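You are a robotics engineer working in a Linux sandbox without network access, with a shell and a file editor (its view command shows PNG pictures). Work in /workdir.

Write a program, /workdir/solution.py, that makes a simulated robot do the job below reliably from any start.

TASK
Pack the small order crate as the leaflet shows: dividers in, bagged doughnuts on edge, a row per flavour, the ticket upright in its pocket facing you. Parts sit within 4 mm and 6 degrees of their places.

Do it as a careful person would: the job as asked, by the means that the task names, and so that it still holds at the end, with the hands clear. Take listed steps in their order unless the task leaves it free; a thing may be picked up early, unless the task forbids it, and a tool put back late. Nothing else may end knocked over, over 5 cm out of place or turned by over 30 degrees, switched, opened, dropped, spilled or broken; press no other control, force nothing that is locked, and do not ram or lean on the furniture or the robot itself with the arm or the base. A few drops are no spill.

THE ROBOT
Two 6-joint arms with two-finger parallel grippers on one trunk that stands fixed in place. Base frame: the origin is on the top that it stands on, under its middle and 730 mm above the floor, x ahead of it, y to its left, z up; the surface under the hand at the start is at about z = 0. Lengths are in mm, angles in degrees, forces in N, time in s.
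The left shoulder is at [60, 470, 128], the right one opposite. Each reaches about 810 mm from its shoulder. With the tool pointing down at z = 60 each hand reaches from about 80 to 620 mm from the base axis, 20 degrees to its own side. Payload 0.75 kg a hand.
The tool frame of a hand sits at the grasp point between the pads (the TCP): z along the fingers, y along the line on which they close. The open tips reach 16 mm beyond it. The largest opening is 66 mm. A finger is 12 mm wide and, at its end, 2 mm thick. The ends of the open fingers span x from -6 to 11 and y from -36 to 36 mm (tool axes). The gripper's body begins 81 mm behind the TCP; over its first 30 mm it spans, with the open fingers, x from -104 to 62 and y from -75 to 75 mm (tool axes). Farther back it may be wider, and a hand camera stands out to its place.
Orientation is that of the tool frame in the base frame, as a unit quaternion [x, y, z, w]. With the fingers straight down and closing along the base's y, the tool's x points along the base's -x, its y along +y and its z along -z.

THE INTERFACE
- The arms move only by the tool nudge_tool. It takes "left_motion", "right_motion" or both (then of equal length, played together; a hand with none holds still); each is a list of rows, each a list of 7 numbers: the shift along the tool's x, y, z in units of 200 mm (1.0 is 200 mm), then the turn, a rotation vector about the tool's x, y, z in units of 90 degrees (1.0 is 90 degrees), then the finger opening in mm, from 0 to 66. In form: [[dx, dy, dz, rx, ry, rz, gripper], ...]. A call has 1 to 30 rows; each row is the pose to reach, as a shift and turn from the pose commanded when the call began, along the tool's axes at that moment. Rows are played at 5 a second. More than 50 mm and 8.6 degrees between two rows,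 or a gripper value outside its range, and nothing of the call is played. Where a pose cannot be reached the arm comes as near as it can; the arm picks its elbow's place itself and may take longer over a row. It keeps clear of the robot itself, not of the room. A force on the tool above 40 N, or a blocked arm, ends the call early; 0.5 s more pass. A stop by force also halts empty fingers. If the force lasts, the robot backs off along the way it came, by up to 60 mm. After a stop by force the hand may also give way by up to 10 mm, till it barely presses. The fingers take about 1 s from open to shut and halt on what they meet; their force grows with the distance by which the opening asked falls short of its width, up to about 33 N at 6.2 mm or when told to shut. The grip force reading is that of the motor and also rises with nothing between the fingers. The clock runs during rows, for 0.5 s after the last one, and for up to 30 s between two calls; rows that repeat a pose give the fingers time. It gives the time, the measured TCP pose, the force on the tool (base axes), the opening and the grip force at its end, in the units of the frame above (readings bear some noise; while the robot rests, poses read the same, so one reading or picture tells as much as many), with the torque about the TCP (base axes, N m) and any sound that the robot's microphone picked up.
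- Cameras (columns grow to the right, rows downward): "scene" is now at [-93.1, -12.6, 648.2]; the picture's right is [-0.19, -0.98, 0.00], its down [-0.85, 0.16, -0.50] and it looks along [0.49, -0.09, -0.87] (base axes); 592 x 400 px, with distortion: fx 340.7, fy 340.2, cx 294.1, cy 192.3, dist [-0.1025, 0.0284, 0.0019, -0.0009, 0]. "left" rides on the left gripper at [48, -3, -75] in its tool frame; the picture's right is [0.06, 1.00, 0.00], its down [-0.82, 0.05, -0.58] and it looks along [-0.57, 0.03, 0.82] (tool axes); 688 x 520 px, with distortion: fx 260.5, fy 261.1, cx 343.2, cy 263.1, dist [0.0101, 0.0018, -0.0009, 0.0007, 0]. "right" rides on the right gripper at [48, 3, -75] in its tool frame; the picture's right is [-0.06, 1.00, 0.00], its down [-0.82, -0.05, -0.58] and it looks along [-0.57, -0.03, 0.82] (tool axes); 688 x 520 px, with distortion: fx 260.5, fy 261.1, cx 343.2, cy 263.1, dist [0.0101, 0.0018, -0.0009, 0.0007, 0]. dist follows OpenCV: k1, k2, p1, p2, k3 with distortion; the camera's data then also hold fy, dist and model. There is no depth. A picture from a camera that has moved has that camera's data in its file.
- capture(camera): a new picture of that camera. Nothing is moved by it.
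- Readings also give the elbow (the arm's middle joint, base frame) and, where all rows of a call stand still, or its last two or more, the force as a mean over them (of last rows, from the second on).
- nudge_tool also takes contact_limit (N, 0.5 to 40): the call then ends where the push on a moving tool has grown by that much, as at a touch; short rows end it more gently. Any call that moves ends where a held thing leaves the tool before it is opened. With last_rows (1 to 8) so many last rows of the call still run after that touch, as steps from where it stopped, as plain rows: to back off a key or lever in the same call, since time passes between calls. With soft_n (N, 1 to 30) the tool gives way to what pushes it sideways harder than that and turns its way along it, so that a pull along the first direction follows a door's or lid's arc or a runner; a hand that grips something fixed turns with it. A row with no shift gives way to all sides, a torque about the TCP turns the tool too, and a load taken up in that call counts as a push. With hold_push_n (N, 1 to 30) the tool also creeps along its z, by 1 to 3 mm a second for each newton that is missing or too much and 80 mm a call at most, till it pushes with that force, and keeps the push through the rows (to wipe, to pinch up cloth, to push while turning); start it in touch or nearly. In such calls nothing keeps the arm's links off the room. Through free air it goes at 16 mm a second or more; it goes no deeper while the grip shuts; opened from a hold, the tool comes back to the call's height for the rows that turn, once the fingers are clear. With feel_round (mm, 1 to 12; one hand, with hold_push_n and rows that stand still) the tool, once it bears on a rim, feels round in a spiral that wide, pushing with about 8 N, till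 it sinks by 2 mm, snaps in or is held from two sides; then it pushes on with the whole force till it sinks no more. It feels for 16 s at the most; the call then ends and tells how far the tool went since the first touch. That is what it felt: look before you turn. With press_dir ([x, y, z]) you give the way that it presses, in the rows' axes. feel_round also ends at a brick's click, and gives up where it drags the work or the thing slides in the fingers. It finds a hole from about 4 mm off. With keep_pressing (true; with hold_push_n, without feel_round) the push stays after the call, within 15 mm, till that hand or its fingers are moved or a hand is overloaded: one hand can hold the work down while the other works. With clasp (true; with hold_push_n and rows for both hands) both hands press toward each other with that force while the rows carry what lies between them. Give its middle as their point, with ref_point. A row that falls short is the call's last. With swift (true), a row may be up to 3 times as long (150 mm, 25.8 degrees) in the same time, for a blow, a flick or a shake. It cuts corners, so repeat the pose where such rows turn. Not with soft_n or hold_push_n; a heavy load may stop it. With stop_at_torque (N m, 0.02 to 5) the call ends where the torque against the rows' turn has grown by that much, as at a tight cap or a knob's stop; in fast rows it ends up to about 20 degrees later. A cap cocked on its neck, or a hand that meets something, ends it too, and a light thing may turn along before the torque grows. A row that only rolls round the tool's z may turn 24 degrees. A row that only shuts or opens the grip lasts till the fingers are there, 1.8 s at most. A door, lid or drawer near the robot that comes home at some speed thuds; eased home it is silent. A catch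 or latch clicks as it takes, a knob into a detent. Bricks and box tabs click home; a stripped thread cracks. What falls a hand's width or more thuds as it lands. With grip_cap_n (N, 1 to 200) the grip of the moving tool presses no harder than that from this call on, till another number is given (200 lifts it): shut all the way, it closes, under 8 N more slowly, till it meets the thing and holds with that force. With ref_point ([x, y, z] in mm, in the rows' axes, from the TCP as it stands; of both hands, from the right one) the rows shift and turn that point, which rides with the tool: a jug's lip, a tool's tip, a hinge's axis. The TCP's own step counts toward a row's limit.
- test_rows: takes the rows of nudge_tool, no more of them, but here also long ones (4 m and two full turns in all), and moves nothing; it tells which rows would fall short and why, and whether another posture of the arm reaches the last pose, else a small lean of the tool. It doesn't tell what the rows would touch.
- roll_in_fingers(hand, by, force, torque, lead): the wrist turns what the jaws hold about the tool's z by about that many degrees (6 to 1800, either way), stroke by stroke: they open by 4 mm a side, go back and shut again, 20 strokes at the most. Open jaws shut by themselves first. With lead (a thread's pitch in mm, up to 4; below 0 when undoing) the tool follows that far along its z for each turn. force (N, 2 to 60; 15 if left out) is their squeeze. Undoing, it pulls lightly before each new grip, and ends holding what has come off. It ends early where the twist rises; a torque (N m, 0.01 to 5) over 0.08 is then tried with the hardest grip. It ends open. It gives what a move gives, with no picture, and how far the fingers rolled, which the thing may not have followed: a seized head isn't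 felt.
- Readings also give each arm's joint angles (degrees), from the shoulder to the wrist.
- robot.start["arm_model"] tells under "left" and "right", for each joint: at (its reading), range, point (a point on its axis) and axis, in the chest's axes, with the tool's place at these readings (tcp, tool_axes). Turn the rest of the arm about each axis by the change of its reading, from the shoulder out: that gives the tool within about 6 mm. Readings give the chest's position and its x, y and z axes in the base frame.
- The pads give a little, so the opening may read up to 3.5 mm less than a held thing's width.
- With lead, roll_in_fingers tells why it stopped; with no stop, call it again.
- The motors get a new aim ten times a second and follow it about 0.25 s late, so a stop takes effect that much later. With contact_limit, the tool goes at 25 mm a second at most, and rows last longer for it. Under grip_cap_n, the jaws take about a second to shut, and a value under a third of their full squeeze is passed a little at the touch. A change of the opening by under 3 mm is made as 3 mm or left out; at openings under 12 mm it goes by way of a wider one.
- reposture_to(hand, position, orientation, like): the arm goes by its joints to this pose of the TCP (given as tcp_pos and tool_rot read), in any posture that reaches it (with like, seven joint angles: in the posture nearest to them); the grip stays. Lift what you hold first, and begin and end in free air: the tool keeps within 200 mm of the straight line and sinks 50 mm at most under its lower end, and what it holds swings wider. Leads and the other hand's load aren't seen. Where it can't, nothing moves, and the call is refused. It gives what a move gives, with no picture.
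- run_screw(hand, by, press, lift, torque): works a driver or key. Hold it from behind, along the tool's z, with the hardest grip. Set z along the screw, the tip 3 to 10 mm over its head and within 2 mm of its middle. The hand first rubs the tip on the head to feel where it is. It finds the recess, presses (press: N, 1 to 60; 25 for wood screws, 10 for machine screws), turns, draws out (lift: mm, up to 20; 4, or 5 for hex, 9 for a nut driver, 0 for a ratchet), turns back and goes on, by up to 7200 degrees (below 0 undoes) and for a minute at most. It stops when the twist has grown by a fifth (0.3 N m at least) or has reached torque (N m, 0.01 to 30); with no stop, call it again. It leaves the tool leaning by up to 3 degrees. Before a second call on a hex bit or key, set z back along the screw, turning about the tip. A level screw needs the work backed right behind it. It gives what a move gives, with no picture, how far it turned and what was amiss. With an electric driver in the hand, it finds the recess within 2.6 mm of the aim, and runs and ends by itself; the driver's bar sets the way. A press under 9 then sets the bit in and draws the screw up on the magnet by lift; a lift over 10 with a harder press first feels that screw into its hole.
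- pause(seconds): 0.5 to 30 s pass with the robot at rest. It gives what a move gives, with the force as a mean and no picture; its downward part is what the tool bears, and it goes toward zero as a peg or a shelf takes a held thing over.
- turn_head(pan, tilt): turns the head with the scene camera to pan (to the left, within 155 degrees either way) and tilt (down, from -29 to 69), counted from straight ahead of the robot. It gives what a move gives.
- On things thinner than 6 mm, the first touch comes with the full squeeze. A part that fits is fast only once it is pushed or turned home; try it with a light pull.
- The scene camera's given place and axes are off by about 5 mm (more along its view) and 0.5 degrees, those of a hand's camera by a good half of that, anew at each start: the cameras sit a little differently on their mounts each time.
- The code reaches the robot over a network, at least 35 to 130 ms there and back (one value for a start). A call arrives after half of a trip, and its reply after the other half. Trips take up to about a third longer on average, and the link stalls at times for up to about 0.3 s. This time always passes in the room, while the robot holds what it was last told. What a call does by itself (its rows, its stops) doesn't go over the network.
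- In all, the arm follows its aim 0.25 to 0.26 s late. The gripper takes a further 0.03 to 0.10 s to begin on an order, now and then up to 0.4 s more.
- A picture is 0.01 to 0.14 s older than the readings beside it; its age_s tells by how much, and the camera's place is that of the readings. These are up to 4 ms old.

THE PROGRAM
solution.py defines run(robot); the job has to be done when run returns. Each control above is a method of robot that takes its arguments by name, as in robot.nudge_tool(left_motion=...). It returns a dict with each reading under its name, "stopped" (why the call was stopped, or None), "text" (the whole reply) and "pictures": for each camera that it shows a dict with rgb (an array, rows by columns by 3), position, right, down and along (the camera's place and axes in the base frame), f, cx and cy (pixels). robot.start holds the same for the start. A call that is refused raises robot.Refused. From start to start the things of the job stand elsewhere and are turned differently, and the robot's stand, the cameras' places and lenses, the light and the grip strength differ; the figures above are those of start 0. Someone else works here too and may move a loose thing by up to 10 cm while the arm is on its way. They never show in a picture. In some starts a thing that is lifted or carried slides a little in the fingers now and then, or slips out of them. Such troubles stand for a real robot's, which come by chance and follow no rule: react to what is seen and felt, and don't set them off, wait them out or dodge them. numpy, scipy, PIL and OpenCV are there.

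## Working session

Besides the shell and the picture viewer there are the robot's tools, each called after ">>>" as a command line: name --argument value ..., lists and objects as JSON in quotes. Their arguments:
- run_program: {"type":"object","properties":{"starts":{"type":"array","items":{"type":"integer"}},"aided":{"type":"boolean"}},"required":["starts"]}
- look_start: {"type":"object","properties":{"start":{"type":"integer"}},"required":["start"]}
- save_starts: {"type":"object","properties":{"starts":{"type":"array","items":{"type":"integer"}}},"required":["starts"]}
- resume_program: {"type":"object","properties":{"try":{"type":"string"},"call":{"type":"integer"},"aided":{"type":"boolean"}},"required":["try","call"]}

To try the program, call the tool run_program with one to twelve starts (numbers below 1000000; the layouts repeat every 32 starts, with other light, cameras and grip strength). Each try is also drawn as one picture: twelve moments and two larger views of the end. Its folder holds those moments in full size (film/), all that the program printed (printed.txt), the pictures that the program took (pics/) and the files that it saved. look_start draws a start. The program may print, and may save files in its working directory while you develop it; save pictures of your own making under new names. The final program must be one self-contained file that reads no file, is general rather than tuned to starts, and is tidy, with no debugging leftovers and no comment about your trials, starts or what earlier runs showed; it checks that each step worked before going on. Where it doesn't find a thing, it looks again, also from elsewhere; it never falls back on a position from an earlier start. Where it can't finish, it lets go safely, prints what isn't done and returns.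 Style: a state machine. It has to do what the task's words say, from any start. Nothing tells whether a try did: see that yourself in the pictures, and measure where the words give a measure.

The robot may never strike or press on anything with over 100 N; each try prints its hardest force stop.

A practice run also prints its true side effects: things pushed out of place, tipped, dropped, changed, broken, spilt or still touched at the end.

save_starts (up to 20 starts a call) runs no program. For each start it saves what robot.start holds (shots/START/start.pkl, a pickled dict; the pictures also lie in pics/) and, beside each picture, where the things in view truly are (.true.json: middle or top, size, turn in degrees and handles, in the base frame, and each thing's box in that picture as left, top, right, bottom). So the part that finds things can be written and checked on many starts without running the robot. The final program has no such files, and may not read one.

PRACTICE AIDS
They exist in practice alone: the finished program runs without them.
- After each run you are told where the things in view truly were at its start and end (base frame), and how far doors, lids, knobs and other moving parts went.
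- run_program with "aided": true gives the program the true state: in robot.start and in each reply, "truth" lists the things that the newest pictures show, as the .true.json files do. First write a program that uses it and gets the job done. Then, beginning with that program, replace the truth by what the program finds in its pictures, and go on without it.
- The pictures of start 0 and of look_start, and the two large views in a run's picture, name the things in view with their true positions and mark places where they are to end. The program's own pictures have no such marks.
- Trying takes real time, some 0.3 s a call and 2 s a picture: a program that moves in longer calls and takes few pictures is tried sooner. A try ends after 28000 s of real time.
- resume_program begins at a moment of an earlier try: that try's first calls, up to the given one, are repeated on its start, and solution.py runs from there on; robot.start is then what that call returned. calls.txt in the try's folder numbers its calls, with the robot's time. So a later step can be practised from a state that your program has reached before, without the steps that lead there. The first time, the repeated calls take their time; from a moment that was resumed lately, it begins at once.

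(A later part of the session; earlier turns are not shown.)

```bash
cd /workdir && cat parts/p7*.py
```

```text
# ---------------------------------------------------------------------------- moving an arm

class Trouble(Exception):
    """A step did not go as it should."""


class Stopped(Trouble):
    """A move ended early."""


class Arm:
    """Moves one arm through joint angles, with commands that lead by what the soft joints lag."""
    ROW = np.array([200.0, 200, 200, 90, 90, 90])

    def __init__(self, robot, side, calibration):
        self.robot, self.side, self.calibration = robot, side, calibration
        self.reply, self.command, self.guessing = robot.start, None, False
        self.opening = float(np.clip(self.width, 0, 66))
        self.goal = self.joints
        self.heading = np.zeros(6, int)
        self.farthest = self.goal
        self.trim = np.zeros((3, 6))

    @property
    def joints(self):
        return joints_at(self.side, reading_of(self.reply, self.side))

    @property
    def tool(self):
        return self.calibration.tool(self.side, self.joints)

    @property
    def width(self):
        return self.reply[f"{self.side}_grip_width"]

    def lag(self, joints, heading):
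        """How far the joints come to rest from their command, by the way in which they last moved."""
        shoulder, *others = links(self.side, joints)
        radii = [(link[:2, 3] - shoulder[:2, 3]) @ (shoulder[1, 1], -shoulder[0, 1]) for link in others]
        lever = np.dot(radii, (0.5, 0.6, 0.4)) / 500
        up = np.array([-0.17, -0.8 + 0.95 * lever, -0.05, -0.22, -0.2, -0.27]) + self.trim[1]
        down = np.array([0.22, 0.65 + 1.6 * lever, 0.85, 0.22, 0.35, 0.27]) + self.trim[-1]
        return (up + down) / 2 + heading * (up - down) / 2

    def take_command(self):
        """Makes the commanded pose known, which it is not at first or after a stop; close to the robot it is guessed."""
        self.goal = self.farthest = self.joints
        self.heading[:] = 0
        self.command = tool_at(self.side, self.goal - self.lag(self.goal, 0))
        try:
            self.reply = self.robot.reposture_to(hand=self.side, position=self.command[:3, 3].tolist(),
                                                 orientation=Rotation.from_matrix(self.command[:3, :3]).as_quat().tolist(),
                                                 like=list(self.reply[f"{self.side}_joint angles"]))
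            self.guessing = False
        except self.robot.Refused:
            self.command, self.guessing = tool_at(self.side, self.goal), True

    def rows(self, poses):
        return [[*(between(self.command, pose) / self.ROW).tolist(), self.opening] for pose in poses]

    def send(self, poses, **options):
        """Plays commanded poses, in as many rows and calls as they need."""
        steps = []
        for start, end in zip([self.command] + poses, poses):
            change = between(start, end)
            count = int(max(norm(change[:3]) / 48, norm(change[3:]) / 8.3)) + 1
            steps += [start @ moved(change * (k + 1) / count) for k in range(count)]
        for first in range(0, len(steps), 30):
            batch = steps[first:first + 30]
            self.reply = self.robot.nudge_tool(**{f"{self.side}_motion": self.rows(batch)}, **options)
            self.command = batch[-1]
            reasons = [f"{key}: {value}" for key, value in self.reply.items() if value and (key == "stopped" or "reach" in key or "short" in key)]
            if reasons:
                self.command = None
                raise Stopped(f"the {self.side} arm was stopped ({'; '.join(reasons)})")

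    def follow(self, path, free=True, **options):
        """Goes through these joint angles; in `free` air the miss at the end corrects the lag."""
        if self.command is None:
            self.take_command()
        if not within_limits(path[-1]):
            raise Trouble(f"the {self.side} arm cannot reach there")
        poses, runs = [], np.zeros(6)
        for joints in path:
            onward = (joints - self.farthest) * self.heading > 0
            turning = ~onward & (abs(joints - self.farthest) > 0.06)
            self.heading = np.where(turning, np.sign(joints - self.farthest), self.heading).astype(int)
            self.farthest = np.where(onward | turning, joints, self.farthest)
            runs = np.where(turning, 0, runs) + abs(joints - self.goal)
            self.goal = joints
            poses.append(tool_at(self.side, joints - self.lag(joints, self.heading * (runs > 0.06))))
        self.send(poses, **options)
        if free:
            self.trim[self.heading, np.arange(6)] += 0.3 * np.clip(self.joints - self.goal, -0.5, 0.5) * (runs > 0.5)

    def travel(self, postures, pace=1.0):
        """Goes through postures with a soft start and end."""
        if self.command is None or self.guessing:
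            self.take_command()
        postures = np.array([self.goal, *postures])
        lengths = np.r_[0, np.cumsum([np.linalg.norm((b - a) / [3.5, 4, 5, 8, 6, 7]) + 1e-6 for a, b in zip(postures, postures[1:])])]
        count = int(lengths[-1] / pace) + 5
        speeds = np.minimum(1, np.minimum(np.arange(1, count + 1) / 3, (np.arange(count, 0, -1) / 4) ** 2))
        marks = np.cumsum(speeds) / speeds.sum() * lengths[-1]
        self.follow(np.array([np.interp(marks, lengths, angles) for angles in postures.T]).T)

    def glide(self, tool, pace=6.0, **options):
        """Goes in a straight line, `pace` mm to the row."""
        if self.command is None:
            self.take_command()
        start = self.calibration.tool(self.side, self.goal)
        change = between(start, tool)
        count = int(max(norm(change[:3]), 4 * norm(change[3:])) / pace) + 1
        shares = np.r_[np.arange(1, count), count - 0.35, count] / count
        self.follow([self.calibration.joints(self.side, start @ moved(change * share)) for share in shares], **options)

    def settle(self, tool, rise=14.0):
        """Comes down onto a pose with every joint moving as it will in going on down."""
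        goal = self.calibration.joints(self.side, tool)
        down = goal - self.calibration.joints(self.side, shift(z=rise) @ tool)
        way = np.where(down < -0.05, -1, 1) * np.maximum(abs(down), 0.7)
        self.travel([goal - way], 0.5)
        self.follow([goal - way * share for share in (0.75, 0.5, 0.25, 0.08, 0)])

    def lower(self, tool, slack):
        """Goes down to a pose, pressing lightly if need be; tells whether it came within `slack` of it."""
        for press in (1, 5, 9):
            with suppress(Stopped):
                self.glide(shift(z=-press) @ tool, 4, free=False, contact_limit=12)
            if self.tool[2, 3] - tool[2, 3] < slack:
                return True
        return False

    def allows(self, tools):
        """Whether the robot itself would go through these poses."""
        commands = [tool_at(self.side, joints - self.lag(joints, 0)) for joints in (self.calibration.joints(self.side, tool) for tool in tools)]
        reply = self.robot.test_rows(**{f"{self.side}_motion": self.rows(commands)})
        return not any("short" in key for key in reply)

    def rest(self):
        """Stops pushing on whatever the hand touches."""
        if self.command is None:
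            self.take_command()
        self.goal = self.farthest = self.joints
        self.heading[:] = 0
        self.follow([self.goal], free=False)

    def grip(self, opening, force=200):
        if self.command is None:
            self.take_command()
        self.opening = float(opening)
        self.send([self.command] * 2, grip_cap_n=force)
        return self.width
```

```bash
cd /workdir && cat parts/p8*.py
```

```text
# ---------------------------------------------------------------------------- the job

HOME = np.array([0.0, -20, 95, 0, 75, 0])
TUCKED = np.array([-10.0, 90, 0, 100])
HEAD_TURNS = (((0, 60), (42, 58), (-42, 58)), ((15, 50), (70, 62), (-70, 62), (-15, 68)))
DITHER = ((0, 0), (0, 1.2), (0, -1.2), (1.2, 0), (-1.2, 0), (0, 2.4), (0, -2.4))
PATIENCE = 8        # troubles in a row before the job is given up
MOST_PLANS = 70
MOST_SEATINGS = 3   # of one place


class Job:
    """The states of the job. Each is a method that returns the name of the next."""

    def __init__(self, robot):
        self.robot = robot
        self.balances = {camera: Balance() for camera in ("scene", *SIDES)}
        first = {side: View(side, robot.start["pictures"][side], self.balances[side]) for side in SIDES}
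        self.calibration = Calibration({side: inv(reading_of(robot.start, side)) @ first[side].stated for side in SIDES})
        self.arms = {side: Arm(robot, side, self.calibration) for side in SIDES}
        self.views, self.clutter, self.calibrated = [], None, False
        self.crate = Part(KINDS["crate"], None)
        self.parts, self.trays, self.holders = [], [], {}
        self.packed, self.seatings = [], Counter()
        self.plan, self.grip, self.held_shape, self.seat = NO_PLAN, None, None, None
        self.plans = self.troubles = self.misses = 0

    # ------------------------------------------------------------------ what is known

    @property
    def arm(self):
        return self.arms[self.plan.side]

    @property
    def load(self):
        return NO_LOAD if self.grip is None else load_of(self.plan.part.kind, self.grip)

    def bodies(self, without=None):
        loose = [(part.kind.body, part.pose) for part in [self.crate] + self.parts if part is not without and part.pose is not None]
        packed = [(place.kind.body, self.crate.pose @ place.pose) for place in self.packed]
        return loose + packed + [(TRAY, tray) for tray in self.trays] + list(self.holders.values())

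    def planner(self, without=None):
        if without is None and self.grip is not None:
            without = self.plan.part
        return Planner(self.calibration, Room(self.clutter, self.bodies(without)))

    def open_places(self):
        """The empty places of the first step of the leaflet that has any."""
        steps = ([place for place in step if place not in self.packed] for step in STEPS)
        return next((places for places in steps if places), [])

    def wanted(self, name):
        return sum(place.kind.name == name for place in PLACES if place not in self.packed)

    def holding(self):
        kind = self.plan.part.kind
        return kind.width / 2 - 0.7 < self.arm.width < kind.width + 6

    def distrust_hold(self, cost):
        self.plan.part.failed.append((self.plan.side, self.plan.hold, cost))

    # ------------------------------------------------------------------ seeing

    def look(self, camera):
        view = View(camera, self.robot.capture(camera=camera)["pictures"][camera], self.balances[camera])
        if self.grip is not None and camera == self.plan.side and self.plan.part.kind.name in FLAVOURS:
            bag = view.pixels(apply(inv(self.grip @ self.calibration.mount(camera)), 1.15 * BUN))
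            view.maps["hand"] = np.maximum(view["robot"], filled(view.rgb.shape[:2], bag))
        return self.calibration.correct(view)

    def see_fingers(self, view, opening):
        """Learns from the fingers how the camera sits on the hand."""
        expected = self.calibration.expect(lambda: inv(self.calibration.mount(view.camera)), spread(0.1, 0.1, 0.1, 0.02, 0.02, 0.02))
        found = fit(view, finger_shape(opening), *expected[:2])
        note(self, "fingers", view, found)
        if found.share > 0.4:
            self.calibration.learn(expected, found)

    def see_crate(self, view, least, rounds=3):
        """Learns from the crate; gives its pose as this view has it, or None if it does not show."""
        def model():
            return inv(self.calibration.camera(view)) @ self.calibration.crate()

        lever = carry(inv(model()))
        expected = self.calibration.expect(model, lever @ Calibration.UNMODELLED @ lever.T)
        dividers = [place.pose for place in STEPS[0] if place in self.packed and place is not self.plan.place]
        found = fit(view, divided(crate_shape, dividers), *expected[:2], divided(crate_outline, dividers), rounds)
        note(self, "crate", view, found, expected[0])
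        if found.share < least:
            return None
        self.calibration.learn(expected, found)
        self.crate.pose = self.calibration.crate()
        return self.calibration.correct(view).pose @ found.pose

    def follow_crate(self, view, least=0.38):
        """The pose of the crate, which may have been nudged, in a view of a hand."""
        for sigma, sigma_yaw, rounds, share in ((1.5, 0.6, 3, 0.55), (8, 4, 9, least)):
            self.calibration.loosen_crate(sigma, sigma_yaw)
            crate = self.see_crate(view, share, rounds)
            if crate is not None:
                return crate
        raise Trouble("the crate is not where it was")

    def follow_part(self, part, sigma, sigma_yaw):
        """Corrects, with the working hand's camera, the pose of a loose part."""
        view = self.look(self.plan.side)
        if part is self.crate:
            self.follow_crate(view, 0.33)
            return
        found = recognise(view, part.kind.loose_look, part.pose, on_table(sigma, sigma_yaw), 3)
        note(self, "part", view, found, part.pose)
        if found.score < 0.15:
            raise Trouble(f"the {part.kind.name} is not where it was")
        part.pose = found.pose

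    def follow_grip(self, view):
        """Corrects how the part sits in the fingers, where it may have slid or swung."""
        kind, mount = self.plan.part.kind, self.calibration.mount(view.camera)
        guess, pinch = inv(self.grip @ mount), self.grip @ frame(PINCH)

        def fitted(swung, along, down, swing):
            doubt = carry(pinch) @ spread(along, 0.2, down, 0.3, swing, 0.3) @ carry(pinch).T
            return fit(view, self.held_shape, guess @ pinch @ turn(1, swung) @ inv(pinch), doubt, rounds=3)

        still = fitted(0, 0.7, 0.7, 0.4)
        slid = max((fitted(swung, 4, 6, 7) for swung in ((0,) if still.share > 0.2 else (0, -20, 20))), key=lambda f: f.score)
        moved_by = norm(apply(inv(guess) @ slid.pose, kind.body) - kind.body, axis=1).mean()
        found = slid if slid.score > still.score + 5 and moved_by > 1.7 + kind.width / 40 else still
        note(self, "held", view, found, guess, still, slid)
        if found.share > 0.2:
            self.grip = inv(mount @ found.pose)

    def has_entered(self, depth):
        """Whether both ends of the held part are so far inside their place; one may have caught on the rim and swung."""
        place, kind = self.plan.place, self.plan.part.kind
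        self.follow_grip(self.look(self.plan.side))
        feet = apply(place.pose @ inv(self.seat) @ self.arm.tool @ inv(self.grip), kind.body[kind.body[:, 2] < 0])
        note(self, "feet", None, feet[::2, 2] - place.mouth)
        return feet[:, 2].max() < place.mouth - depth

    def verify(self, views, places, slack):
        """Counts a part as loose again if it does not sit in its place, going by the view that shows it best."""
        crates = [self.follow_crate(view) for view in views]
        for place in places:
            seats = [crate @ place.pose for crate in crates]
            fits = [recognise(view, place.kind.packed_look, seat, on_table(3, 4), 3) for view, seat in zip(views, seats)]
            best = np.argmax([found.score for found in fits])
            miss = between(seats[best], fits[best].pose)
            note(self, "check", views[best], fits[best], seats[best], place)
            if fits[best].score < 0.08:
                self.packed.remove(place)
                raise Trouble(f"{place.name} is not in its place")
            if (norm(miss[:2]) > slack or abs(miss[5]) > 5) and self.seatings[place] < MOST_SEATINGS:
                self.packed.remove(place)
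                self.parts.append(Part(place.kind, fits[best].pose))

    def look_around(self, thoroughly):
        """Takes new views of the table: with the head, and if need be with the hands too."""
        self.views = []
        for pan, tilt in HEAD_TURNS[0] + HEAD_TURNS[1] * thoroughly:
            self.robot.turn_head(pan=pan, tilt=tilt)
            self.views.append(self.look("scene"))
        if self.clutter is None:
            self.clutter = clutter_of(self.views, [])
        for side, waist, roll in product(SIDES * thoroughly, (0, 45, 90), (0, 160)):
            joints = np.r_[waist * -np.sign(SHOULDERS[side][1]), TUCKED, roll]
            if self.grip is None and self.planner().strain(side, joints) < 3:
                self.go(side, joints)
                self.views.append(self.look(side))

    def spot_crate(self):
        """Finds the crate anew in the views."""
        before = self.crate.pose
        for view in self.views:
            pose = find_crate(view)
            if pose is not None:
                flipped = before is not None and abs(wrap(yaw_of(pose) - yaw_of(before))) > 90
                self.calibration.set_crate(pose @ turn(2, 180 * flipped), 12, 1.5)
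                if self.see_crate(view, 0.25) is not None:
                    return
        raise Trouble("the crate is not in sight")

    def spot(self, count, apart, avoid, finder, *arguments):
        """The poses, `apart` from each other and from those to `avoid`, of what a finder finds in the views.

        The head's views come first; those of the hands only make up the count.
        """
        poses = []
        for from_head in (True, False):
            if from_head or len(poses) < count:
                fits = [found for view in self.views if (view.camera == "scene") == from_head for found in finder(view, *arguments)]
                poses += [found.pose for found in distinct(fits, apart) if all(gap(found.pose, other) > apart for other in poses + avoid)]
        return poses

    def map_table(self):
        """Finds the loose things in the views, and how high the rest may be."""
        self.views = [self.calibration.correct(view) for view in self.views]
        before, self.parts = self.parts, []
        packed = [self.crate.pose @ place.pose for place in self.packed]
        self.trays = self.spot(0, 160, [], find_trays, self.crate.pose)
        for flavour in FLAVOURS:
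            for pose in self.spot(self.wanted(flavour), 35, packed, find_doughnuts, flavour):
                raised = covers(self.crate.kind.body, self.crate.pose, pose) or any(covers(TRAY, tray, pose) for tray in self.trays)
                self.parts.append(Part(KINDS[flavour], upright(pose, 36 + TRAY[0, 2] * raised)))
        count = self.wanted("divider")
        for pose in self.spot(1, 100, [self.crate.pose], find_dividers, count)[:1] if count else []:
            self.parts += [Part(KINDS["divider"], pose @ shift(y=offset)) for offset in divider_offsets(count)]
            if count == 2:
                self.holders["divider"] = DIVIDER_HOLDER, pose
        others = packed + [part.pose for part in self.parts] + [pose for name, (_, pose) in self.holders.items() if name != "ticket"]
        for pose in self.spot(1, 42, others, find_tickets)[:1] if self.wanted("ticket") else []:
            self.parts.append(Part(KINDS["ticket"], pose @ turn(2, 180 * (yaw_of(pose) > 0))))
            self.holders["ticket"] = TICKET_BLOCK, pose
        for part in self.parts:
            part.failed = [way for old in before if old.kind is part.kind and gap(old.pose, part.pose) < 18 for way in old.failed]
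        self.clutter = clutter_of(self.views, self.bodies())
        note(self, "map", None, None)

    # ------------------------------------------------------------------ moving

    def go(self, side, joints):
        """Moves an arm through the open, once the other is out of its way."""
        for arm, end in [(other, HOME) for other in self.arms.values() if other.side != side] + [(self.arms[side], joints)]:
            if abs(arm.goal - end).max() > 0.5:
                arm.travel(self.planner().route(arm.side, arm.goal, end, self.load if arm.side == self.plan.side else NO_LOAD))

    def go_to(self, side, tool):
        self.go(side, self.calibration.joints(side, tool))

    def above(self, tool, rise):
        high = self.planner().above(self.plan.side, tool, rise, self.load)[1]
        if high is None:
            raise Trouble("the place is out of reach")
        return high

    def withdraw(self, rise):
        """Goes straight up from between things, then on to the height for carrying."""
        start = self.calibration.tool(self.plan.side, self.arm.goal)
        self.arm.glide(shift(z=35) @ start, 5, free=False)
        self.arm.glide(self.above(start, rise), 12)

    def view_crate(self, side, tilt=0, roll=0):
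        """Takes a view in which a hand's camera has the whole crate before it."""
        middle = apply(self.crate.pose, 40 * Z)
        way, planner = middle - SHOULDERS[side], self.planner()
        base = frame(middle) @ turn(2, np.arctan2(way[1], way[0]) / RAD) @ turn(0, tilt)
        poses = [(lean, base @ turn(1, -lean) @ DOWN @ turn(2, roll) @ shift(25, 0, -190)) for lean in range(-10, 65, 5)]
        self.go_to(side, min(poses, key=lambda pair: (pair[0] / 30) ** 2 + planner.strain_at(side, pair[1]))[1])
        return self.look(side)

    def nearest_first(self):
        return sorted(SIDES, key=lambda side: gap(frame(SHOULDERS[side]), self.crate.pose))

    # ------------------------------------------------------------------ the states

    def start(self):
        for arm in self.arms.values():
            arm.travel([np.r_[arm.goal[0], TUCKED, arm.goal[5]], HOME])
        return "survey"

    def survey(self):
        if self.clutter is not None:
            self.go(SIDES[0], HOME)
        self.look_around(thoroughly=self.troubles > 1)
        self.spot_crate()
        if not self.calibrated:
            self.clutter = clutter_of(self.views, self.bodies())
            return "calibrate"
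        if self.grip is None:
            self.map_table()
        return "choose"

    def calibrate(self):
        """Each hand looks at its fingers and, from three sides, at the crate."""
        pocket = 0
        for side in self.nearest_first():
            sightings = 0
            for tilt, roll, opening in ((0, 0, 66), (14, 50, 41), (-14, -50, 54), (10, -25, 66), (-10, 25, 48)):
                if sightings < 3:
                    self.arms[side].opening = opening
                    view = self.view_crate(side, tilt, roll)
                    self.see_fingers(view, self.arms[side].width)
                    self.views.append(view)
                    crate = self.see_crate(view, 0.55, 9)
                    if crate is not None:
                        sightings += 1
                        pocket += sum(sign * shown(view, "blue", crate, (0, sign * 101, 71), (30, 1.5, 1)) for sign in (1, -1))
            if sightings < 2:
                raise Trouble(f"the {side} camera does not make out the crate")
        note(self, "pocket", None, pocket)
        self.calibration.state[Calibration.CRATE][2] += 180 * (pocket < 0)
        self.crate.pose, self.calibrated = self.calibration.crate(), True
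        self.map_table()
        return "choose"

    def choose(self):
        places = self.open_places()
        self.plans += 1
        if not places:
            return "inspect"
        if self.plans > MOST_PLANS:
            return "give_up"
        if self.grip is not None:
            return self.choose_for_held(places)
        if not self.packed and abs(wrap(yaw_of(self.crate.pose) - POCKET_FAR)) > 15:
            tickets = [part for part in self.parts if part.kind.name == "ticket"]
            plan = self.planner(self.crate).turning(self.crate, tickets)
        else:
            parts = [part for part in self.parts if part.kind is places[0].kind]
            if not parts:
                raise Trouble(f"no {places[0].kind.name} is in sight")
            plan = self.planner().next_move(parts, places, self.crate.pose)
        note(self, "plan", None, plan)
        if plan.cost > HOPELESS:
            raise Trouble("no arm can make the next move")
        self.plan, self.misses = plan, 0
        return "approach"

    def choose_for_held(self, places):
        """Packs what is in the hand if it can; else it goes back to where it stood."""
        planner, held = self.planner(), self.plan._replace(cost=0, hold=self.plan.hold._replace(tool=self.grip))
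        plan = cheapest(planner.packing([held], place, self.crate.pose) for place in places if place.kind is held.part.kind)
        if plan.cost < HOPELESS and held.hold.square and self.misses < len(DITHER):
            self.plan = plan._replace(hold=self.plan.hold)
            return "align"
        self.distrust_hold(4)
        self.plan = self.plan._replace(goal=held.part.pose, place=None)
        return "set_down"

    def approach(self):
        """Looks at the part from above; plans anew if it is not as it was thought to be."""
        part, hold = self.plan.part, self.plan.hold
        before = part.pose
        self.arm.opening = part.kind.opening
        self.go_to(self.plan.side, self.above(part.pose @ hold.tool @ shift(z=-50), rise_of(part.kind, part.pose) - 40))
        self.follow_part(part, 7, 10)
        if gap(before, part.pose) > 20 or abs(between(before, part.pose)[5]) > 12:
            return "choose"
        if not self.arm.allows([shift(z=height) @ part.pose @ hold.tool for height in (50, 25, -2)]):
            self.distrust_hold(HOPELESS)
            return "choose"
        return "grasp"

    def grasp(self):
        part, hold, arm = self.plan.part, self.plan.hold, self.arm
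        tips = apply(part.pose @ hold.tool, [(PINCH[0], side * (part.kind.opening / 2 + 6), -4) for side in (-1, 1)])
        if self.planner(part).room.clearance(np.c_[tips, (6, 6)]) < 6:
            arm.opening = min(part.kind.opening, part.kind.width + 8)
        arm.glide(shift(z=25) @ part.pose @ hold.tool @ shift(z=-25), 12)
        self.follow_part(part, 2, 3)
        self.distrust_hold(4)
        arm.settle(shift(z=30 + 10 * (part is self.crate)) @ part.pose @ hold.tool)
        if not arm.lower(part.pose @ hold.tool, 3):
            raise Trouble(f"the fingers landed on the {part.kind.name}")
        arm.rest()
        arm.grip(0, part.kind.force)
        note(self, "grasp", None, arm.width)
        if not self.holding():
            raise Trouble(f"the fingers missed the {part.kind.name}")
        part.failed.pop()
        self.grip = hold.tool @ moved(between(part.pose @ hold.tool, arm.tool) * ([1, 0, 1, 0, 1, 0] if hold.square else 1))
        self.held_shape = part.kind.held_shape
        if part.kind.name in FLAVOURS:
            view = self.look(arm.side)
            note(self, "reference", view, None, inv(self.grip @ self.calibration.mount(arm.side)))
            self.held_shape = tailored(view, self.held_shape, inv(self.grip @ self.calibration.mount(arm.side)))
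        self.withdraw(rise_of(part.kind, part.pose))
        return "align" if self.plan.place else "set_down"

    def set_down(self):
        part, goal, arm = self.plan.part, self.plan.goal, self.arm
        self.go_to(arm.side, self.above(goal @ self.grip, rise_of(part.kind, goal)))
        if part is not self.crate and self.plan.hold.square:
            self.follow_grip(self.look(arm.side))
        note(self, "carried", None, None)
        arm.glide(shift(z=25) @ goal @ self.grip, 10)
        arm.lower(shift(z=-1) @ goal @ self.grip, 4)
        arm.rest()
        part.pose = upright(arm.tool @ inv(self.grip), goal[2, 3])
        arm.grip(part.kind.opening)
        self.grip = None
        self.withdraw(rise_of(part.kind, goal))
        if part is self.crate:
            self.calibration.set_crate(part.pose, 5, 3)
            self.follow_crate(self.view_crate(arm.side))
        return "choose"

    def align(self):
        """Brings the part over its place, and sees how the two lie to each other."""
        place, arm, kind = self.plan.place, self.arm, self.plan.part.kind
        seat = min((place.pose @ side for side in kind.turns), key=lambda pose: abs(between(self.plan.goal, self.crate.pose @ pose)[5]))
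        aside, over = (shift(z=rise_of(kind, seat)) @ self.crate.pose @ step @ seat @ self.grip for step in (place.aside, SAME))
        self.go_to(arm.side, aside if self.planner().strain_at(arm.side, aside, self.load) < 5 else over)
        view = self.look(arm.side)
        self.seat = self.follow_crate(view) @ seat
        self.follow_grip(view)
        if not self.holding():
            raise Trouble(f"the {kind.name} has left the fingers")
        if not arm.allows([self.seat @ shift(z=height) @ self.grip for height in (50, 25, -2)]):
            self.distrust_hold(HOPELESS)
            self.misses = len(DITHER)
            return "choose"
        return "insert"

    def insert(self):
        place, arm, kind = self.plan.place, self.arm, self.plan.part.kind
        depth = place.mouth - place.pose[2, 3] - kind.body[:, 2].min()
        seat = self.seat @ shift(*DITHER[self.misses])

        def tool(height):
            return seat @ shift(z=height) @ self.grip

        for _ in range(3):
            arm.settle(tool(depth + 7))
            miss = change_of(inv(seat @ shift(z=depth + 7)) @ arm.tool @ inv(self.grip))
            if abs(miss[1]) < 0.7 and abs(miss[0]) < 1.5:
                break
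        note(self, "hover", None, miss)
        entered = arm.lower(tool(depth - 12), 5) and self.has_entered(4)
        note(self, "entered", None, entered)
        seated = entered and (arm.lower(tool(0), 1.5) or arm.tool[2, 3] - tool(0)[2, 3] < 4)
        note(self, "seated", None, seated)
        arm.rest()
        if not self.holding():
            raise Trouble(f"the {kind.name} has left the fingers")
        if not seated:
            arm.glide(tool(depth + 20), 5, free=False)
            self.misses += 1
            return "align" if self.misses < len(DITHER) else "choose"
        arm.grip(max(kind.width + 6, 14))
        self.parts.remove(self.plan.part)
        self.packed.append(place)
        self.seatings[place] += 1
        self.grip = None
        self.withdraw(75)
        return "check"

    def check(self):
        self.verify([self.look(self.plan.side)], [self.plan.place], 3.0)
        self.troubles = 0
        return "choose"

    def inspect(self):
        """Looks the whole crate over once more."""
        side = self.nearest_first()[0]
        self.arms[side].opening = 66
        self.verify([self.view_crate(side, tilt, roll) for tilt, roll in ((10, 35), (-10, -35))], PLACES, 4.0)
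        return "choose" if self.open_places() else "finish"

    def recover(self):
        """Frees the working hand from whatever it is among."""
        if self.plan.side:
            arm = self.arm
            arm.rest()
            if self.grip is not None and not self.holding():
                self.grip = None
            if self.grip is None and arm.opening == 0:
                arm.grip(self.plan.part.kind.opening)
            if arm.tool[2, 3] < 150:
                self.withdraw(max(170 - arm.tool[2, 3], 40))
        return "survey" if self.troubles <= PATIENCE else "give_up"

    def give_up(self):
        """Puts back what is in the hand."""
        if self.grip is not None:
            self.plan = self.plan._replace(goal=self.plan.part.pose, place=None)
            self.set_down()
        return "finish"

    def finish(self):
        if self.clutter is not None:
            self.go(SIDES[0], HOME)
        return "report"

    def report(self):
        missing = [place.name for place in PLACES if place not in self.packed]
        print(f"Not done: {', '.join(missing)}." if missing else "The crate is packed.")


def run(robot):
    job, state = Job(robot), "start"
    while state:
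        try:
            state = getattr(job, state)()
        except (Trouble, robot.Refused) as trouble:
            note(job, "TROUBLE", None, f"{state}: {trouble}")
            print(f"Trouble in the state {state}: {trouble}.")
            job.troubles += 1
            state = "recover" if job.troubles <= PATIENCE + 3 else "report"
```

```bash
cd /workdir && cat parts/p2*.py && cat x_dev.py x_drop.py x_scoop.py && cat build.py t_n.py dev.py && ls runs | tail -30
```

```text
# ---------------------------------------------------------------------------- the arms' geometry

SIDES = ("left", "right")
SHOULDERS = {"left": np.array([60.0, 470, 128]), "right": np.array([60.0, -470, 128])}
UPPER_ARM, FOREARM, HAND = np.array([59.55, 0, 300]), 300.0, 199.7
JOINT_LOW = np.array([-170, -99, 20, -170, 12, -170])
JOINT_HIGH = np.array([170, 66, 172, 170, 122, 170])
DOWN = turn(1, 180)


def links(side, joints):
    """The frames of the shoulder, the elbow, the wrist and the tool."""
    shoulder = frame(SHOULDERS[side]) @ turn(2, joints[0]) @ turn(1, joints[1])
    elbow = shoulder @ frame(UPPER_ARM) @ turn(1, joints[2])
    wrist = elbow @ shift(z=FOREARM) @ turn(2, joints[3]) @ turn(1, joints[4])
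    return shoulder, elbow, wrist, wrist @ turn(2, joints[5]) @ shift(z=HAND)


def tool_at(side, joints):
    return links(side, joints)[-1]


def joints_at(side, tool):
    """The elbow-up posture for a pose of the tool; the arm is stretched where that is too far."""
    wrist = tool[:3, 3] - HAND * tool[:3, 2] - SHOULDERS[side]
    upper, kink = norm(UPPER_ARM), np.arctan2(UPPER_ARM[0], UPPER_ARM[2])
    bend = np.arccos(np.clip((wrist @ wrist - upper ** 2 - FOREARM ** 2) / (2 * upper * FOREARM), -1, 1))
    lean = np.arctan2(norm(wrist[:2]), wrist[2]) - np.arctan2(FOREARM * np.sin(bend), upper + FOREARM * np.cos(bend))
    waist, shoulder, elbow = np.array([np.arctan2(wrist[1], wrist[0]), lean - kink, bend + kink]) / RAD
    rest = (turn(2, waist) @ turn(1, shoulder + elbow)).T @ tool
    hand = np.arctan2(rest[1, 2], rest[0, 2]), np.arccos(np.clip(rest[2, 2], -1, 1)), np.arctan2(rest[2, 1], -rest[2, 0])
    return np.r_[waist, shoulder, elbow, np.array(hand) / RAD]


def within_limits(joints):
    return bool(((joints > JOINT_LOW) & (joints < JOINT_HIGH)).all())


def reading_of(reply, side):
    return frame(reply[f"{side}_tcp_pos"], Rotation.from_quat(reply[f"{side}_tool_rot"]).as_matrix())


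class Calibration:
    """A Kalman filter over what the readings leave out, and over the crate's place.

    For each arm it holds the error of its foot, of its joints' zeros and of its camera's mount,
    and for the head that of its camera's mount.
    """
    ARM = [1.5, 1.5, 1.5, 0.35, 0.35, 0.1, 1.2, 0.5, 0.7, 3.0, 1.0, 2.5, 2.0, 2.3, 3.3, 0.2, 0.2, 0.2]
    FOOT, ZEROS, MOUNT = slice(0, 6), slice(6, 12), slice(12, 18)
    HEAD, CRATE = slice(36, 42), slice(42, 45)
    UNMODELLED = spread(0.6, 0.6, 0.6, 0.13, 0.13, 0.13)

    def __init__(self, mounts):
        self.mounts = mounts
        self.state = np.zeros(45)
        self.doubt = spread(*self.ARM, *self.ARM, 3.5, 3.5, 7, 0.55, 0.55, 0.5, 1, 1, 1)

    def part(self, side, which):
        return self.state[18 * SIDES.index(side):][which]

    def tool(self, side, joints):
        return moved(self.part(side, self.FOOT)) @ tool_at(side, joints + self.part(side, self.ZEROS))

    def joints(self, side, tool):
        return joints_at(side, inv(moved(self.part(side, self.FOOT))) @ tool) - self.part(side, self.ZEROS)

    def mount(self, side):
        return self.mounts[side] @ moved(self.part(side, self.MOUNT))

    def camera(self, view):
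        if view.camera == "scene":
            return view.stated @ moved(self.state[self.HEAD])
        joints = joints_at(view.camera, view.stated @ inv(self.mounts[view.camera]))
        return self.tool(view.camera, joints) @ self.mount(view.camera)

    def correct(self, view):
        view.pose, view.doubt, _ = self.expect(lambda: self.camera(view), self.UNMODELLED)
        return view

    def crate(self):
        x, y, yaw = self.state[self.CRATE]
        return standing(x, y, 0, yaw)

    def set_crate(self, pose, sigma, sigma_yaw):
        self.state[self.CRATE] = *pose[:2, 3], yaw_of(pose)
        self.doubt[self.CRATE, :] = self.doubt[:, self.CRATE] = 0
        self.loosen_crate(sigma, sigma_yaw)

    def loosen_crate(self, sigma, sigma_yaw):
        self.doubt[self.CRATE, self.CRATE] += spread(sigma, sigma, sigma_yaw)

    def expect(self, model, noise):
        """The pose that `model` gives for the present state, its doubt, and its slopes over the state."""
        pose, slopes = model(), np.zeros((6, len(self.state)))
        for k in range(len(self.state)):
            self.state[k] += 0.01
            slopes[:, k] = between(pose, model()) / 0.01
            self.state[k] -= 0.01
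        return pose, slopes @ self.doubt @ slopes.T + noise, slopes

    def learn(self, expected, seen):
        """Takes in a fit that began from what `expect` gave."""
        pose, doubt, slopes = expected
        gain = self.doubt @ slopes.T @ inv(doubt)
        self.state += gain @ between(pose, seen.pose)
        self.doubt -= gain @ (doubt - seen.doubt) @ gain.T


# ---- development harness: logs against the truth when it is there
import pickle, time, traceback
np.set_printoptions(precision=1, suppress=True, linewidth=200)
LOG = []
class Spy:
    def __init__(s, robot): s._r, s.start, s.Refused, s.n, s.pics, s.truth, s.t = robot, robot.start, robot.Refused, 0, 0, robot.start.get("truth"), 0
    def __getattr__(s, name):
        def call(**kw):
            r = getattr(s._r, name)(**kw); s.n += 1
            s.truth = r.get("truth", s.truth); s.t = r.get("time_s", s.t)
            odd = {k: v for k, v in r.items() if v and k not in s.start and k not in ("truth", "pictures", "text") and "allow a turn" not in k and "mean force" not in k and "so far" not in k}
            if odd: say("  reply", name, odd)
            LOG.append(("call", s.n, name, {k: v for k, v in kw.items() if "motion" not in k}, {k: v for k, v in r.items() if k not in ("pictures", "text")}))
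            return r
        return call
LINES = []
def say(*a): LINES.append(" ".join(str(x) for x in a))
def true_pose(t):
    n = t["name"]
    if "order crate" in n: return standing(*t["centre"][:2], 0, t["yaw"]) @ shift(y=-3.5)
    return standing(*t["centre"], t["yaw"] + 90 * n.endswith("divider"))
def versus(job, name, pose):
    T = [t for t in job.robot.truth or [] if name + " doughnut" in t["name"] or t["name"].endswith(name)]
    if not T: return ""
    t = min(T, key=lambda t: norm(true_pose(t)[:3, 3] - pose[:3, 3])); P = true_pose(t)
    if abs(wrap(yaw_of(P) - yaw_of(pose))) > 90: P = P @ HALF_TURN
    return "true-err %s tilt %s" % (between(P, pose)[[0, 1, 2, 5]], t["tilt"])
def rel(job, name, pose, crate):
    T = [t for t in job.robot.truth or [] if "order crate" in t["name"]]
    return versus(job, name, true_pose(T[0]) @ (HALF_TURN if abs(wrap(T[0]["yaw"] - yaw_of(crate))) > 90 else SAME) @ inv(crate) @ pose) if T else ""
def note(job, what, view, value, guess=None, *more):
    tag = "[%d] %s" % (job.robot.n, what)
    if view is not None: LOG.append((what, job.robot.n, view.camera, view.pose, view.doubt, value and tuple(value), guess, more[0].kind.name if what == "check" else job.plan.part and job.plan.part.kind.name))
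    if what == "fingers": say(tag, "%.2f" % value.share)
    elif what == "crate": say(tag, view.camera, "%.2f" % value.share, between(guess, value.pose))
    elif what == "part": say(tag, "%.2f" % value.share, "score %.2f" % value.score, between(guess, value.pose), versus(job, job.plan.part.kind.name, value.pose))
    elif what == "held": say(tag, "%.2f" % value.share, between(guess, value.pose)[[0, 2, 4]], "slid %+.1f" % (more[1].score - more[0].score), between(guess, more[1].pose)[[0, 2, 4]], rel(job, job.plan.part.kind.name, job.arm.tool @ inv(job.grip), job.crate.pose))
    elif what == "check": say(tag, more[0].name, "%.2f score %.2f" % (value.share, value.score), between(guess, value.pose)[[0, 1, 5]], rel(job, more[0].kind.name, guess, job.crate.pose))
    elif what == "plan":
        if value.side: T = value.hold.tool; say(tag, value.part.kind.name, value.part.pose[:2, 3], value.side, "lean %.0f" % np.degrees(np.arctan2(-T[2, 0], -T[2, 2])), value.hold.square, "cost %.1f" % value.cost, value.place.name if value.place else value.goal[:2, 3], versus(job, value.part.kind.name, value.part.pose))
    elif what in ("entered", "seated"): say(tag, value, change_of(inv(job.seat) @ job.arm.tool @ inv(job.grip)), "w", job.arm.width)
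    elif what == "reference": pass
    elif what == "map": say(tag, "trays", [t[:2, 3] for t in job.trays], *("\n      %s %s %s" % (p.kind.name, p.pose[:2, 3], versus(job, p.kind.name, p.pose)) for p in job.parts))
    elif what == "carried": say(tag, versus(job, job.plan.part.kind.name, job.arm.tool @ inv(job.grip)))
    elif what == "TROUBLE":
        say(tag, value); print(tag, value[:100]); job.total = getattr(job, "total", 0) + 1
        if job.total > 7 or job.troubles > 3: raise SystemError("dev limit")
    else: say(tag, value)
def verdict(truth):
    C = [true_pose(t) for t in truth if "order crate" in t["name"]]
    if not C: return "no crate"
    out = []
    for place in PLACES:
        T = [t for t in truth if place.kind.name + " doughnut" in t["name"] or t["name"].endswith(place.kind.name)]
        if not T: out.append("-"); continue
        t = min(T, key=lambda t: gap(true_pose(t), C[0] @ place.pose)); d = inv(C[0] @ place.pose) @ true_pose(t)
        out.append("%.1f/%.0f" % (norm(d[:3, 3]), max(abs(wrap(yaw_of(d), 360 if place.kind.name == "ticket" else 180)), t["tilt"])))
    return " ".join(out)
_run = run
def run(robot):
    t0 = time.process_time(); spy = Spy(robot)
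    try: _run(spy)
    except Exception: say(traceback.format_exc()[-700:]); print(traceback.format_exc()[-(40 if "dev limit" in traceback.format_exc() else 400):])
    open("notes.txt", "w").write("\n".join(LINES) + "\n"); pickle.dump(LOG, open("log.pkl", "wb"))
    if spy.truth: print(verdict(spy.truth))
    print("cpu %.0f" % (time.process_time() - t0))
# ---- fault injection: the fingers let go during a carry
RND = np.random.default_rng(int(time.time()))
_send = Arm.send
def send(s, poses, **o):
    if getattr(s, "drop", None) is not None and s.opening == 0 and len(poses) > 3 and not o and s.tool[2, 3] > 70:
        if s.drop >= 1: s.drop -= 1; return _send(s, poses, **o)
        k = int(s.drop * (len(poses) - 1)) + 1; s.drop = None
        if k > 2: _send(s, poses[:k - 2])
        part = (poses[max(k - 2, 0):k + 3] + [poses[-1]] * 5)[:5]
        rows = s.rows(part)
        for r in rows[2:]: r[6] = 60
        try: s.reply = s.robot.nudge_tool(**{s.side + "_motion": rows})
        except s.robot.Refused: s.reply = s.robot.nudge_tool(**{s.side + "_motion": [[0] * 6 + [60]]})
        s.reply = s.robot.nudge_tool(**{s.side + "_motion": [[0] * 6 + [0]]})
        s.command = None
        say("DROPPED at", s.tool[:3, 3])
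        raise Stopped("dropped on purpose")
    return _send(s, poses, **o)
Arm.send = send
RND = np.random.default_rng(int(time.time()))
MID = np.array([7.6, 0, 16.5])
VARIANTS = {"a": (24, 16, 4, 30), "b": (29, 16, 4, 28), "c": (24, 16, 4, 40), "d": (20, 16, 4, 30)}
def _run(robot):
    job, st = Job(robot), "start"
    while st != "choose": st = getattr(job, st)()
    D = [p for p in job.parts if p.kind.name in FLAVOURS[:3]]
    pl = job.planner()
    S = signed_distance(pl.room.heights > 0)
    stretch = np.minimum(*(abs(norm((GRID - SHOULDERS[s])[..., :2], axis=-1) - 380) for s in SIDES))
    k = np.unravel_index(np.argmax(np.minimum(S, 110) - stretch / 4 - 99 * ((GRID[..., 0] < 150) | (GRID[..., 1] > 280))), S.shape); spot = GRID[k]
    s = min(SIDES, key=lambda s: abs(norm((spot - SHOULDERS[s])[:2]) - 380)); arm = job.arms[s]
    plan = cheapest(w for p in D for w in pl.takings(p, True) if w.side == s)
    job.plan = plan._replace(goal=standing(*spot[:2], 36, 0)); p = plan.part; name = p.kind.name
    say("spot", spot, S[k], s, name)
    while job.approach() != "grasp": pass
    job.grasp()
    way = spot - SHOULDERS[s]; yaw0 = np.arctan2(way[1], way[0]) / RAD
    goal = min((shift(*spot[:2], 42) @ turn(2, yaw0 + yaw) @ turn(0, a) for yaw in (20, 200) for a in (30, -30)), key=lambda g: job.planner().strain_at(s, g @ job.grip))
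    job.go_to(s, shift(z=80) @ goal @ job.grip); arm.glide(goal @ job.grip); job.look(s)
    def tr(): return min([t for t in robot.truth if name in t["name"]], key=lambda t: norm(np.array(t["centre"][:2]) - arm.tool[:2, 3]))
    off = (arm.tool @ inv(job.grip))[:3, 3] - tr()["centre"]; say("off", off)
    arm.grip(66); job.grip = None; job.parts.remove(p); arm.glide(arm.tool @ shift(z=-80))
    home = spot.copy()
    for trial in range(32):
        arm.opening = 66
        job.go_to(s, shift(*home[:2], 130) @ turn(2, yaw0) @ DOWN)
        job.look(s); t = tr()
        if t["centre"][2] > 24 and t["tilt"] < 5:
            K = min((standing(*(t["centre"] + off)[:2], off[2], t["yaw"] + h) for h in (0, 180)), key=lambda K: K[:2, 1] @ (K[:2, 3] - spot[:2]))
            sp = min((0, 180), key=lambda a: job.planner().strain_at(s, K @ shift(0, 0, 80) @ turn(2, a) @ DOWN))
            job.go_to(s, K @ shift(0, 0, 130) @ turn(2, sp) @ DOWN)
            for y, z in ((0, 78), (28, 78), (28, 130)): arm.glide(K @ shift(0, y, z) @ turn(2, sp) @ DOWN, 5)
            job.look(s); t = tr()
        if t["centre"][2] > 24 or norm(t["centre"][:2] - spot[:2]) > 130: say("not flat", t["centre"], t["tilt"]); break
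        home = np.array(t["centre"])
        v = "abcd"[trial % 4]; roll, r0, press, fwd = VARIANTS[v]
        dy = RND.choice((-3, 0, 3))
        def at(C, y, z, spin): return C @ shift(0, y - 33 * np.cos(roll * RAD), z - 33 * np.sin(roll * RAD)) @ turn(0, roll) @ DOWN @ spin @ frame(-MID)
        pl = job.planner()
        ways = [(standing(*(t["centre"] + off)[:2], off[2], t["yaw"] + d) @ shift(0, dy, 0), spin, d) for d in (0, 180) for spin in (SAME, HALF_TURN)]
        C, spin, d = min(ways, key=lambda w: sum(pl.strain_at(s, at(w[0], r0 + y, z, w[1])) for y, z in ((0, 38), (0, 100), (fwd, 28))) + RND.random() + w[0][:2, 1] @ (home - spot)[:2] / 15)
        w = 0; extra = ""
        def A(): return apply(inv(C) @ arm.tool, MID + (0, 33 * spin[0, 0], 0))[1:]
        try:
            job.go_to(s, at(C, r0, 100, spin))
            arm.settle(at(C, r0, 48, spin))
            ys = np.r_[[0] * 5, np.linspace(0, fwd, 14), [fwd] * 11]
            arm.follow([job.calibration.joints(s, at(C, r0 + y, 48, spin)) for y in ys], free=False, hold_push_n=press, press_dir=(-arm.command[2, :3]).tolist())
            arm.command = None; extra = "A %s F %.0f" % (A(), arm.reply[s + "_ft_force"][2])
            extra += " w %.1f" % arm.grip(0, 6)
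            for _ in range(2):
                if arm.width > 59:
                    arm.glide(shift(z=4) @ arm.tool, 1, free=False); extra += " up %.1f" % arm.grip(0, 6)
            arm.glide(shift(z=30) @ arm.tool, 3, free=False); w = arm.width
            job.look(s); u = tr()
            extra += " %.1f tilt %s rel %s" % (w, u["tilt"], apply(inv(arm.tool), u["centre"] + off) * (1, spin[0, 0], 1))
            if w > 35:
                back = arm.tool; back[:2, 3] += spot[:2] - (u["centre"] + off)[:2]
                arm.glide(back, 8); arm.glide(shift(z=-20) @ back, 4, free=False); home = spot.copy()
        except Trouble as e: extra += " lost" if "left the" in str(e) else " " + str(e)[25:80]
        say("T", v, "dy", dy, "d", d, "OK" if w > 35 else "--", extra)
        arm.grip(66); arm.glide(shift(z=20) @ arm.tool @ shift(z=-50), 8)
import glob,sys,re
def source(skip=()):
    return ''.join(open(f).read() for f in sorted(glob.glob('/workdir/parts/p*.py')) if not any(k in f for k in skip))
if __name__=='__main__':
    s=source()
    if sys.argv[1:]:
        s=s.replace('            print(f"Trouble in the state {state}: {trouble}.")\n','')
        s+=''.join(open(f).read() for f in sys.argv[1:])
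    else: s=re.sub(r'(?m)^ +note\(.*\n','',s)
    open('/workdir/solution.py','w').write(s.rstrip()+'\n')
from dev import *
import sys
class Run:
    def __init__(s,run):
        s.dir=glob.glob(f'runs/{run}*')[0];s.L=pickle.load(open(s.dir+'/log.pkl','rb'))
        fs=[f for f in sorted(glob.glob(s.dir+'/pics/*.png')) if not os.path.basename(f).startswith('000')]
        caps=[(l[1],l[3]['camera']) for l in s.L if l[0]=='call' and l[2]=='capture']
        s.files={};k=0
        for n,c in caps:
            while k<len(fs) and c not in os.path.basename(fs[k]): k+=1
            if k<len(fs): s.files[n]=(c,fs[k]);k+=1
        s.bal={}
    def view(s,n):
        c,f=s.files[n]
        if c not in s.bal:
            s.bal[c]=Balance()
            for cc,ff in [x for x in s.files.values() if x[0]==c][:8]: s.bal[c].correct(pic(ff)['rgb'])
        v=View(c,pic(f),s.bal[c])
        for l in s.L:
            if l[0]!='call' and l[1]==n: v.pose,v.doubt=l[3],l[4]
        return v
    def notes(s,n=None,what=None): return [l for l in s.L if l[0]!='call' and (n is None or l[1]==n) and (what is None or l[0]==what)]
    def overlay(s,n,sc=1):
        v=s.view(n);im=canvas(v,sc)
        for l in s.notes(n):
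            if not l[5]: continue
            P=l[5][0]
            if l[0]=='crate': dots(im,v,crate_shape,P,sc,(255,0,255))
            elif l[0]=='held': dots(im,v,KINDS[l[7]].held_shape,P,sc,(0,255,255))
            elif l[0] in('part','check'): dots(im,v,(KINDS[l[7]].loose_look if l[0]=='part' else KINDS[l[7]].packed_look).shape,inv(v.pose)@P,sc,(255,0,0))
        cv2.putText(im,str(n),(5,20),0,.7,(0,255,255),2)
        return im
    def truth(s,n): 
        T=None
        for l in s.L:
            if l[0]=='call' and l[1]<=n: T=l[4].get('truth',T)
        return T
    def reply(s,n): return [l for l in s.L if l[0]=='call' and l[1]==n][0][4]
def true_pose(t):
    n = t["name"]
    if "order crate" in n: return standing(*t["centre"][:2], 0, t["yaw"]) @ shift(y=-3.5)
    return standing(*t["centre"], t["yaw"] + 90 * n.endswith("divider"))
if __name__=='__main__':
    R=Run(sys.argv[1]);sc=float(os.environ.get('SC',1))
    grid([R.overlay(int(n),sc) for n in sys.argv[2:]],int(os.environ.get('C',2)))
import build,json,glob,pickle,time,os
open('/workdir/_all.py','w').write(build.source())
from _all import *
from zoom import crop,grid
np.set_printoptions(precision=2,suppress=True,linewidth=200)
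def pic(f):
    d=json.load(open(f.replace('.png','.json')));d['rgb']=cv2.imread(f)[...,::-1].copy();return d
def canvas(v,sc=1):
    return cv2.resize(np.clip(v.rgb[...,::-1]*1.3,0,255).astype(np.uint8),None,fx=sc,fy=sc,interpolation=cv2.INTER_CUBIC if sc>1 else cv2.INTER_AREA)
def dots(im,v,shape,M,sc=1,col=(0,0,255),r=1):
    for e in shape(inv(M)[:3,3]):
        P=apply(M,e.points);uv=v.pixels(P);ok=(P[:,2]>15)&(v.sample(e.cover,uv,1)<.5)
        for u in (uv[ok]+.5)*sc-.5: cv2.circle(im,tuple(np.round(u*16).astype(int)),int(r*12),col,-1,cv2.LINE_AA,4)
    return im
016_start9
017_start2
018_start2
019_start2
020_start2
021_start2
022_start2
023_start2
024_start2
025_start2
026_start10
026_start11
026_start13
026_start15
026_start4
026_start5
027_start48
027_start51
028_start48
028_start51
029_start16
029_start2
029_start8
030_start2
031_start2
031_start8
032_start16
032_start2
033_start16
033_start2
```

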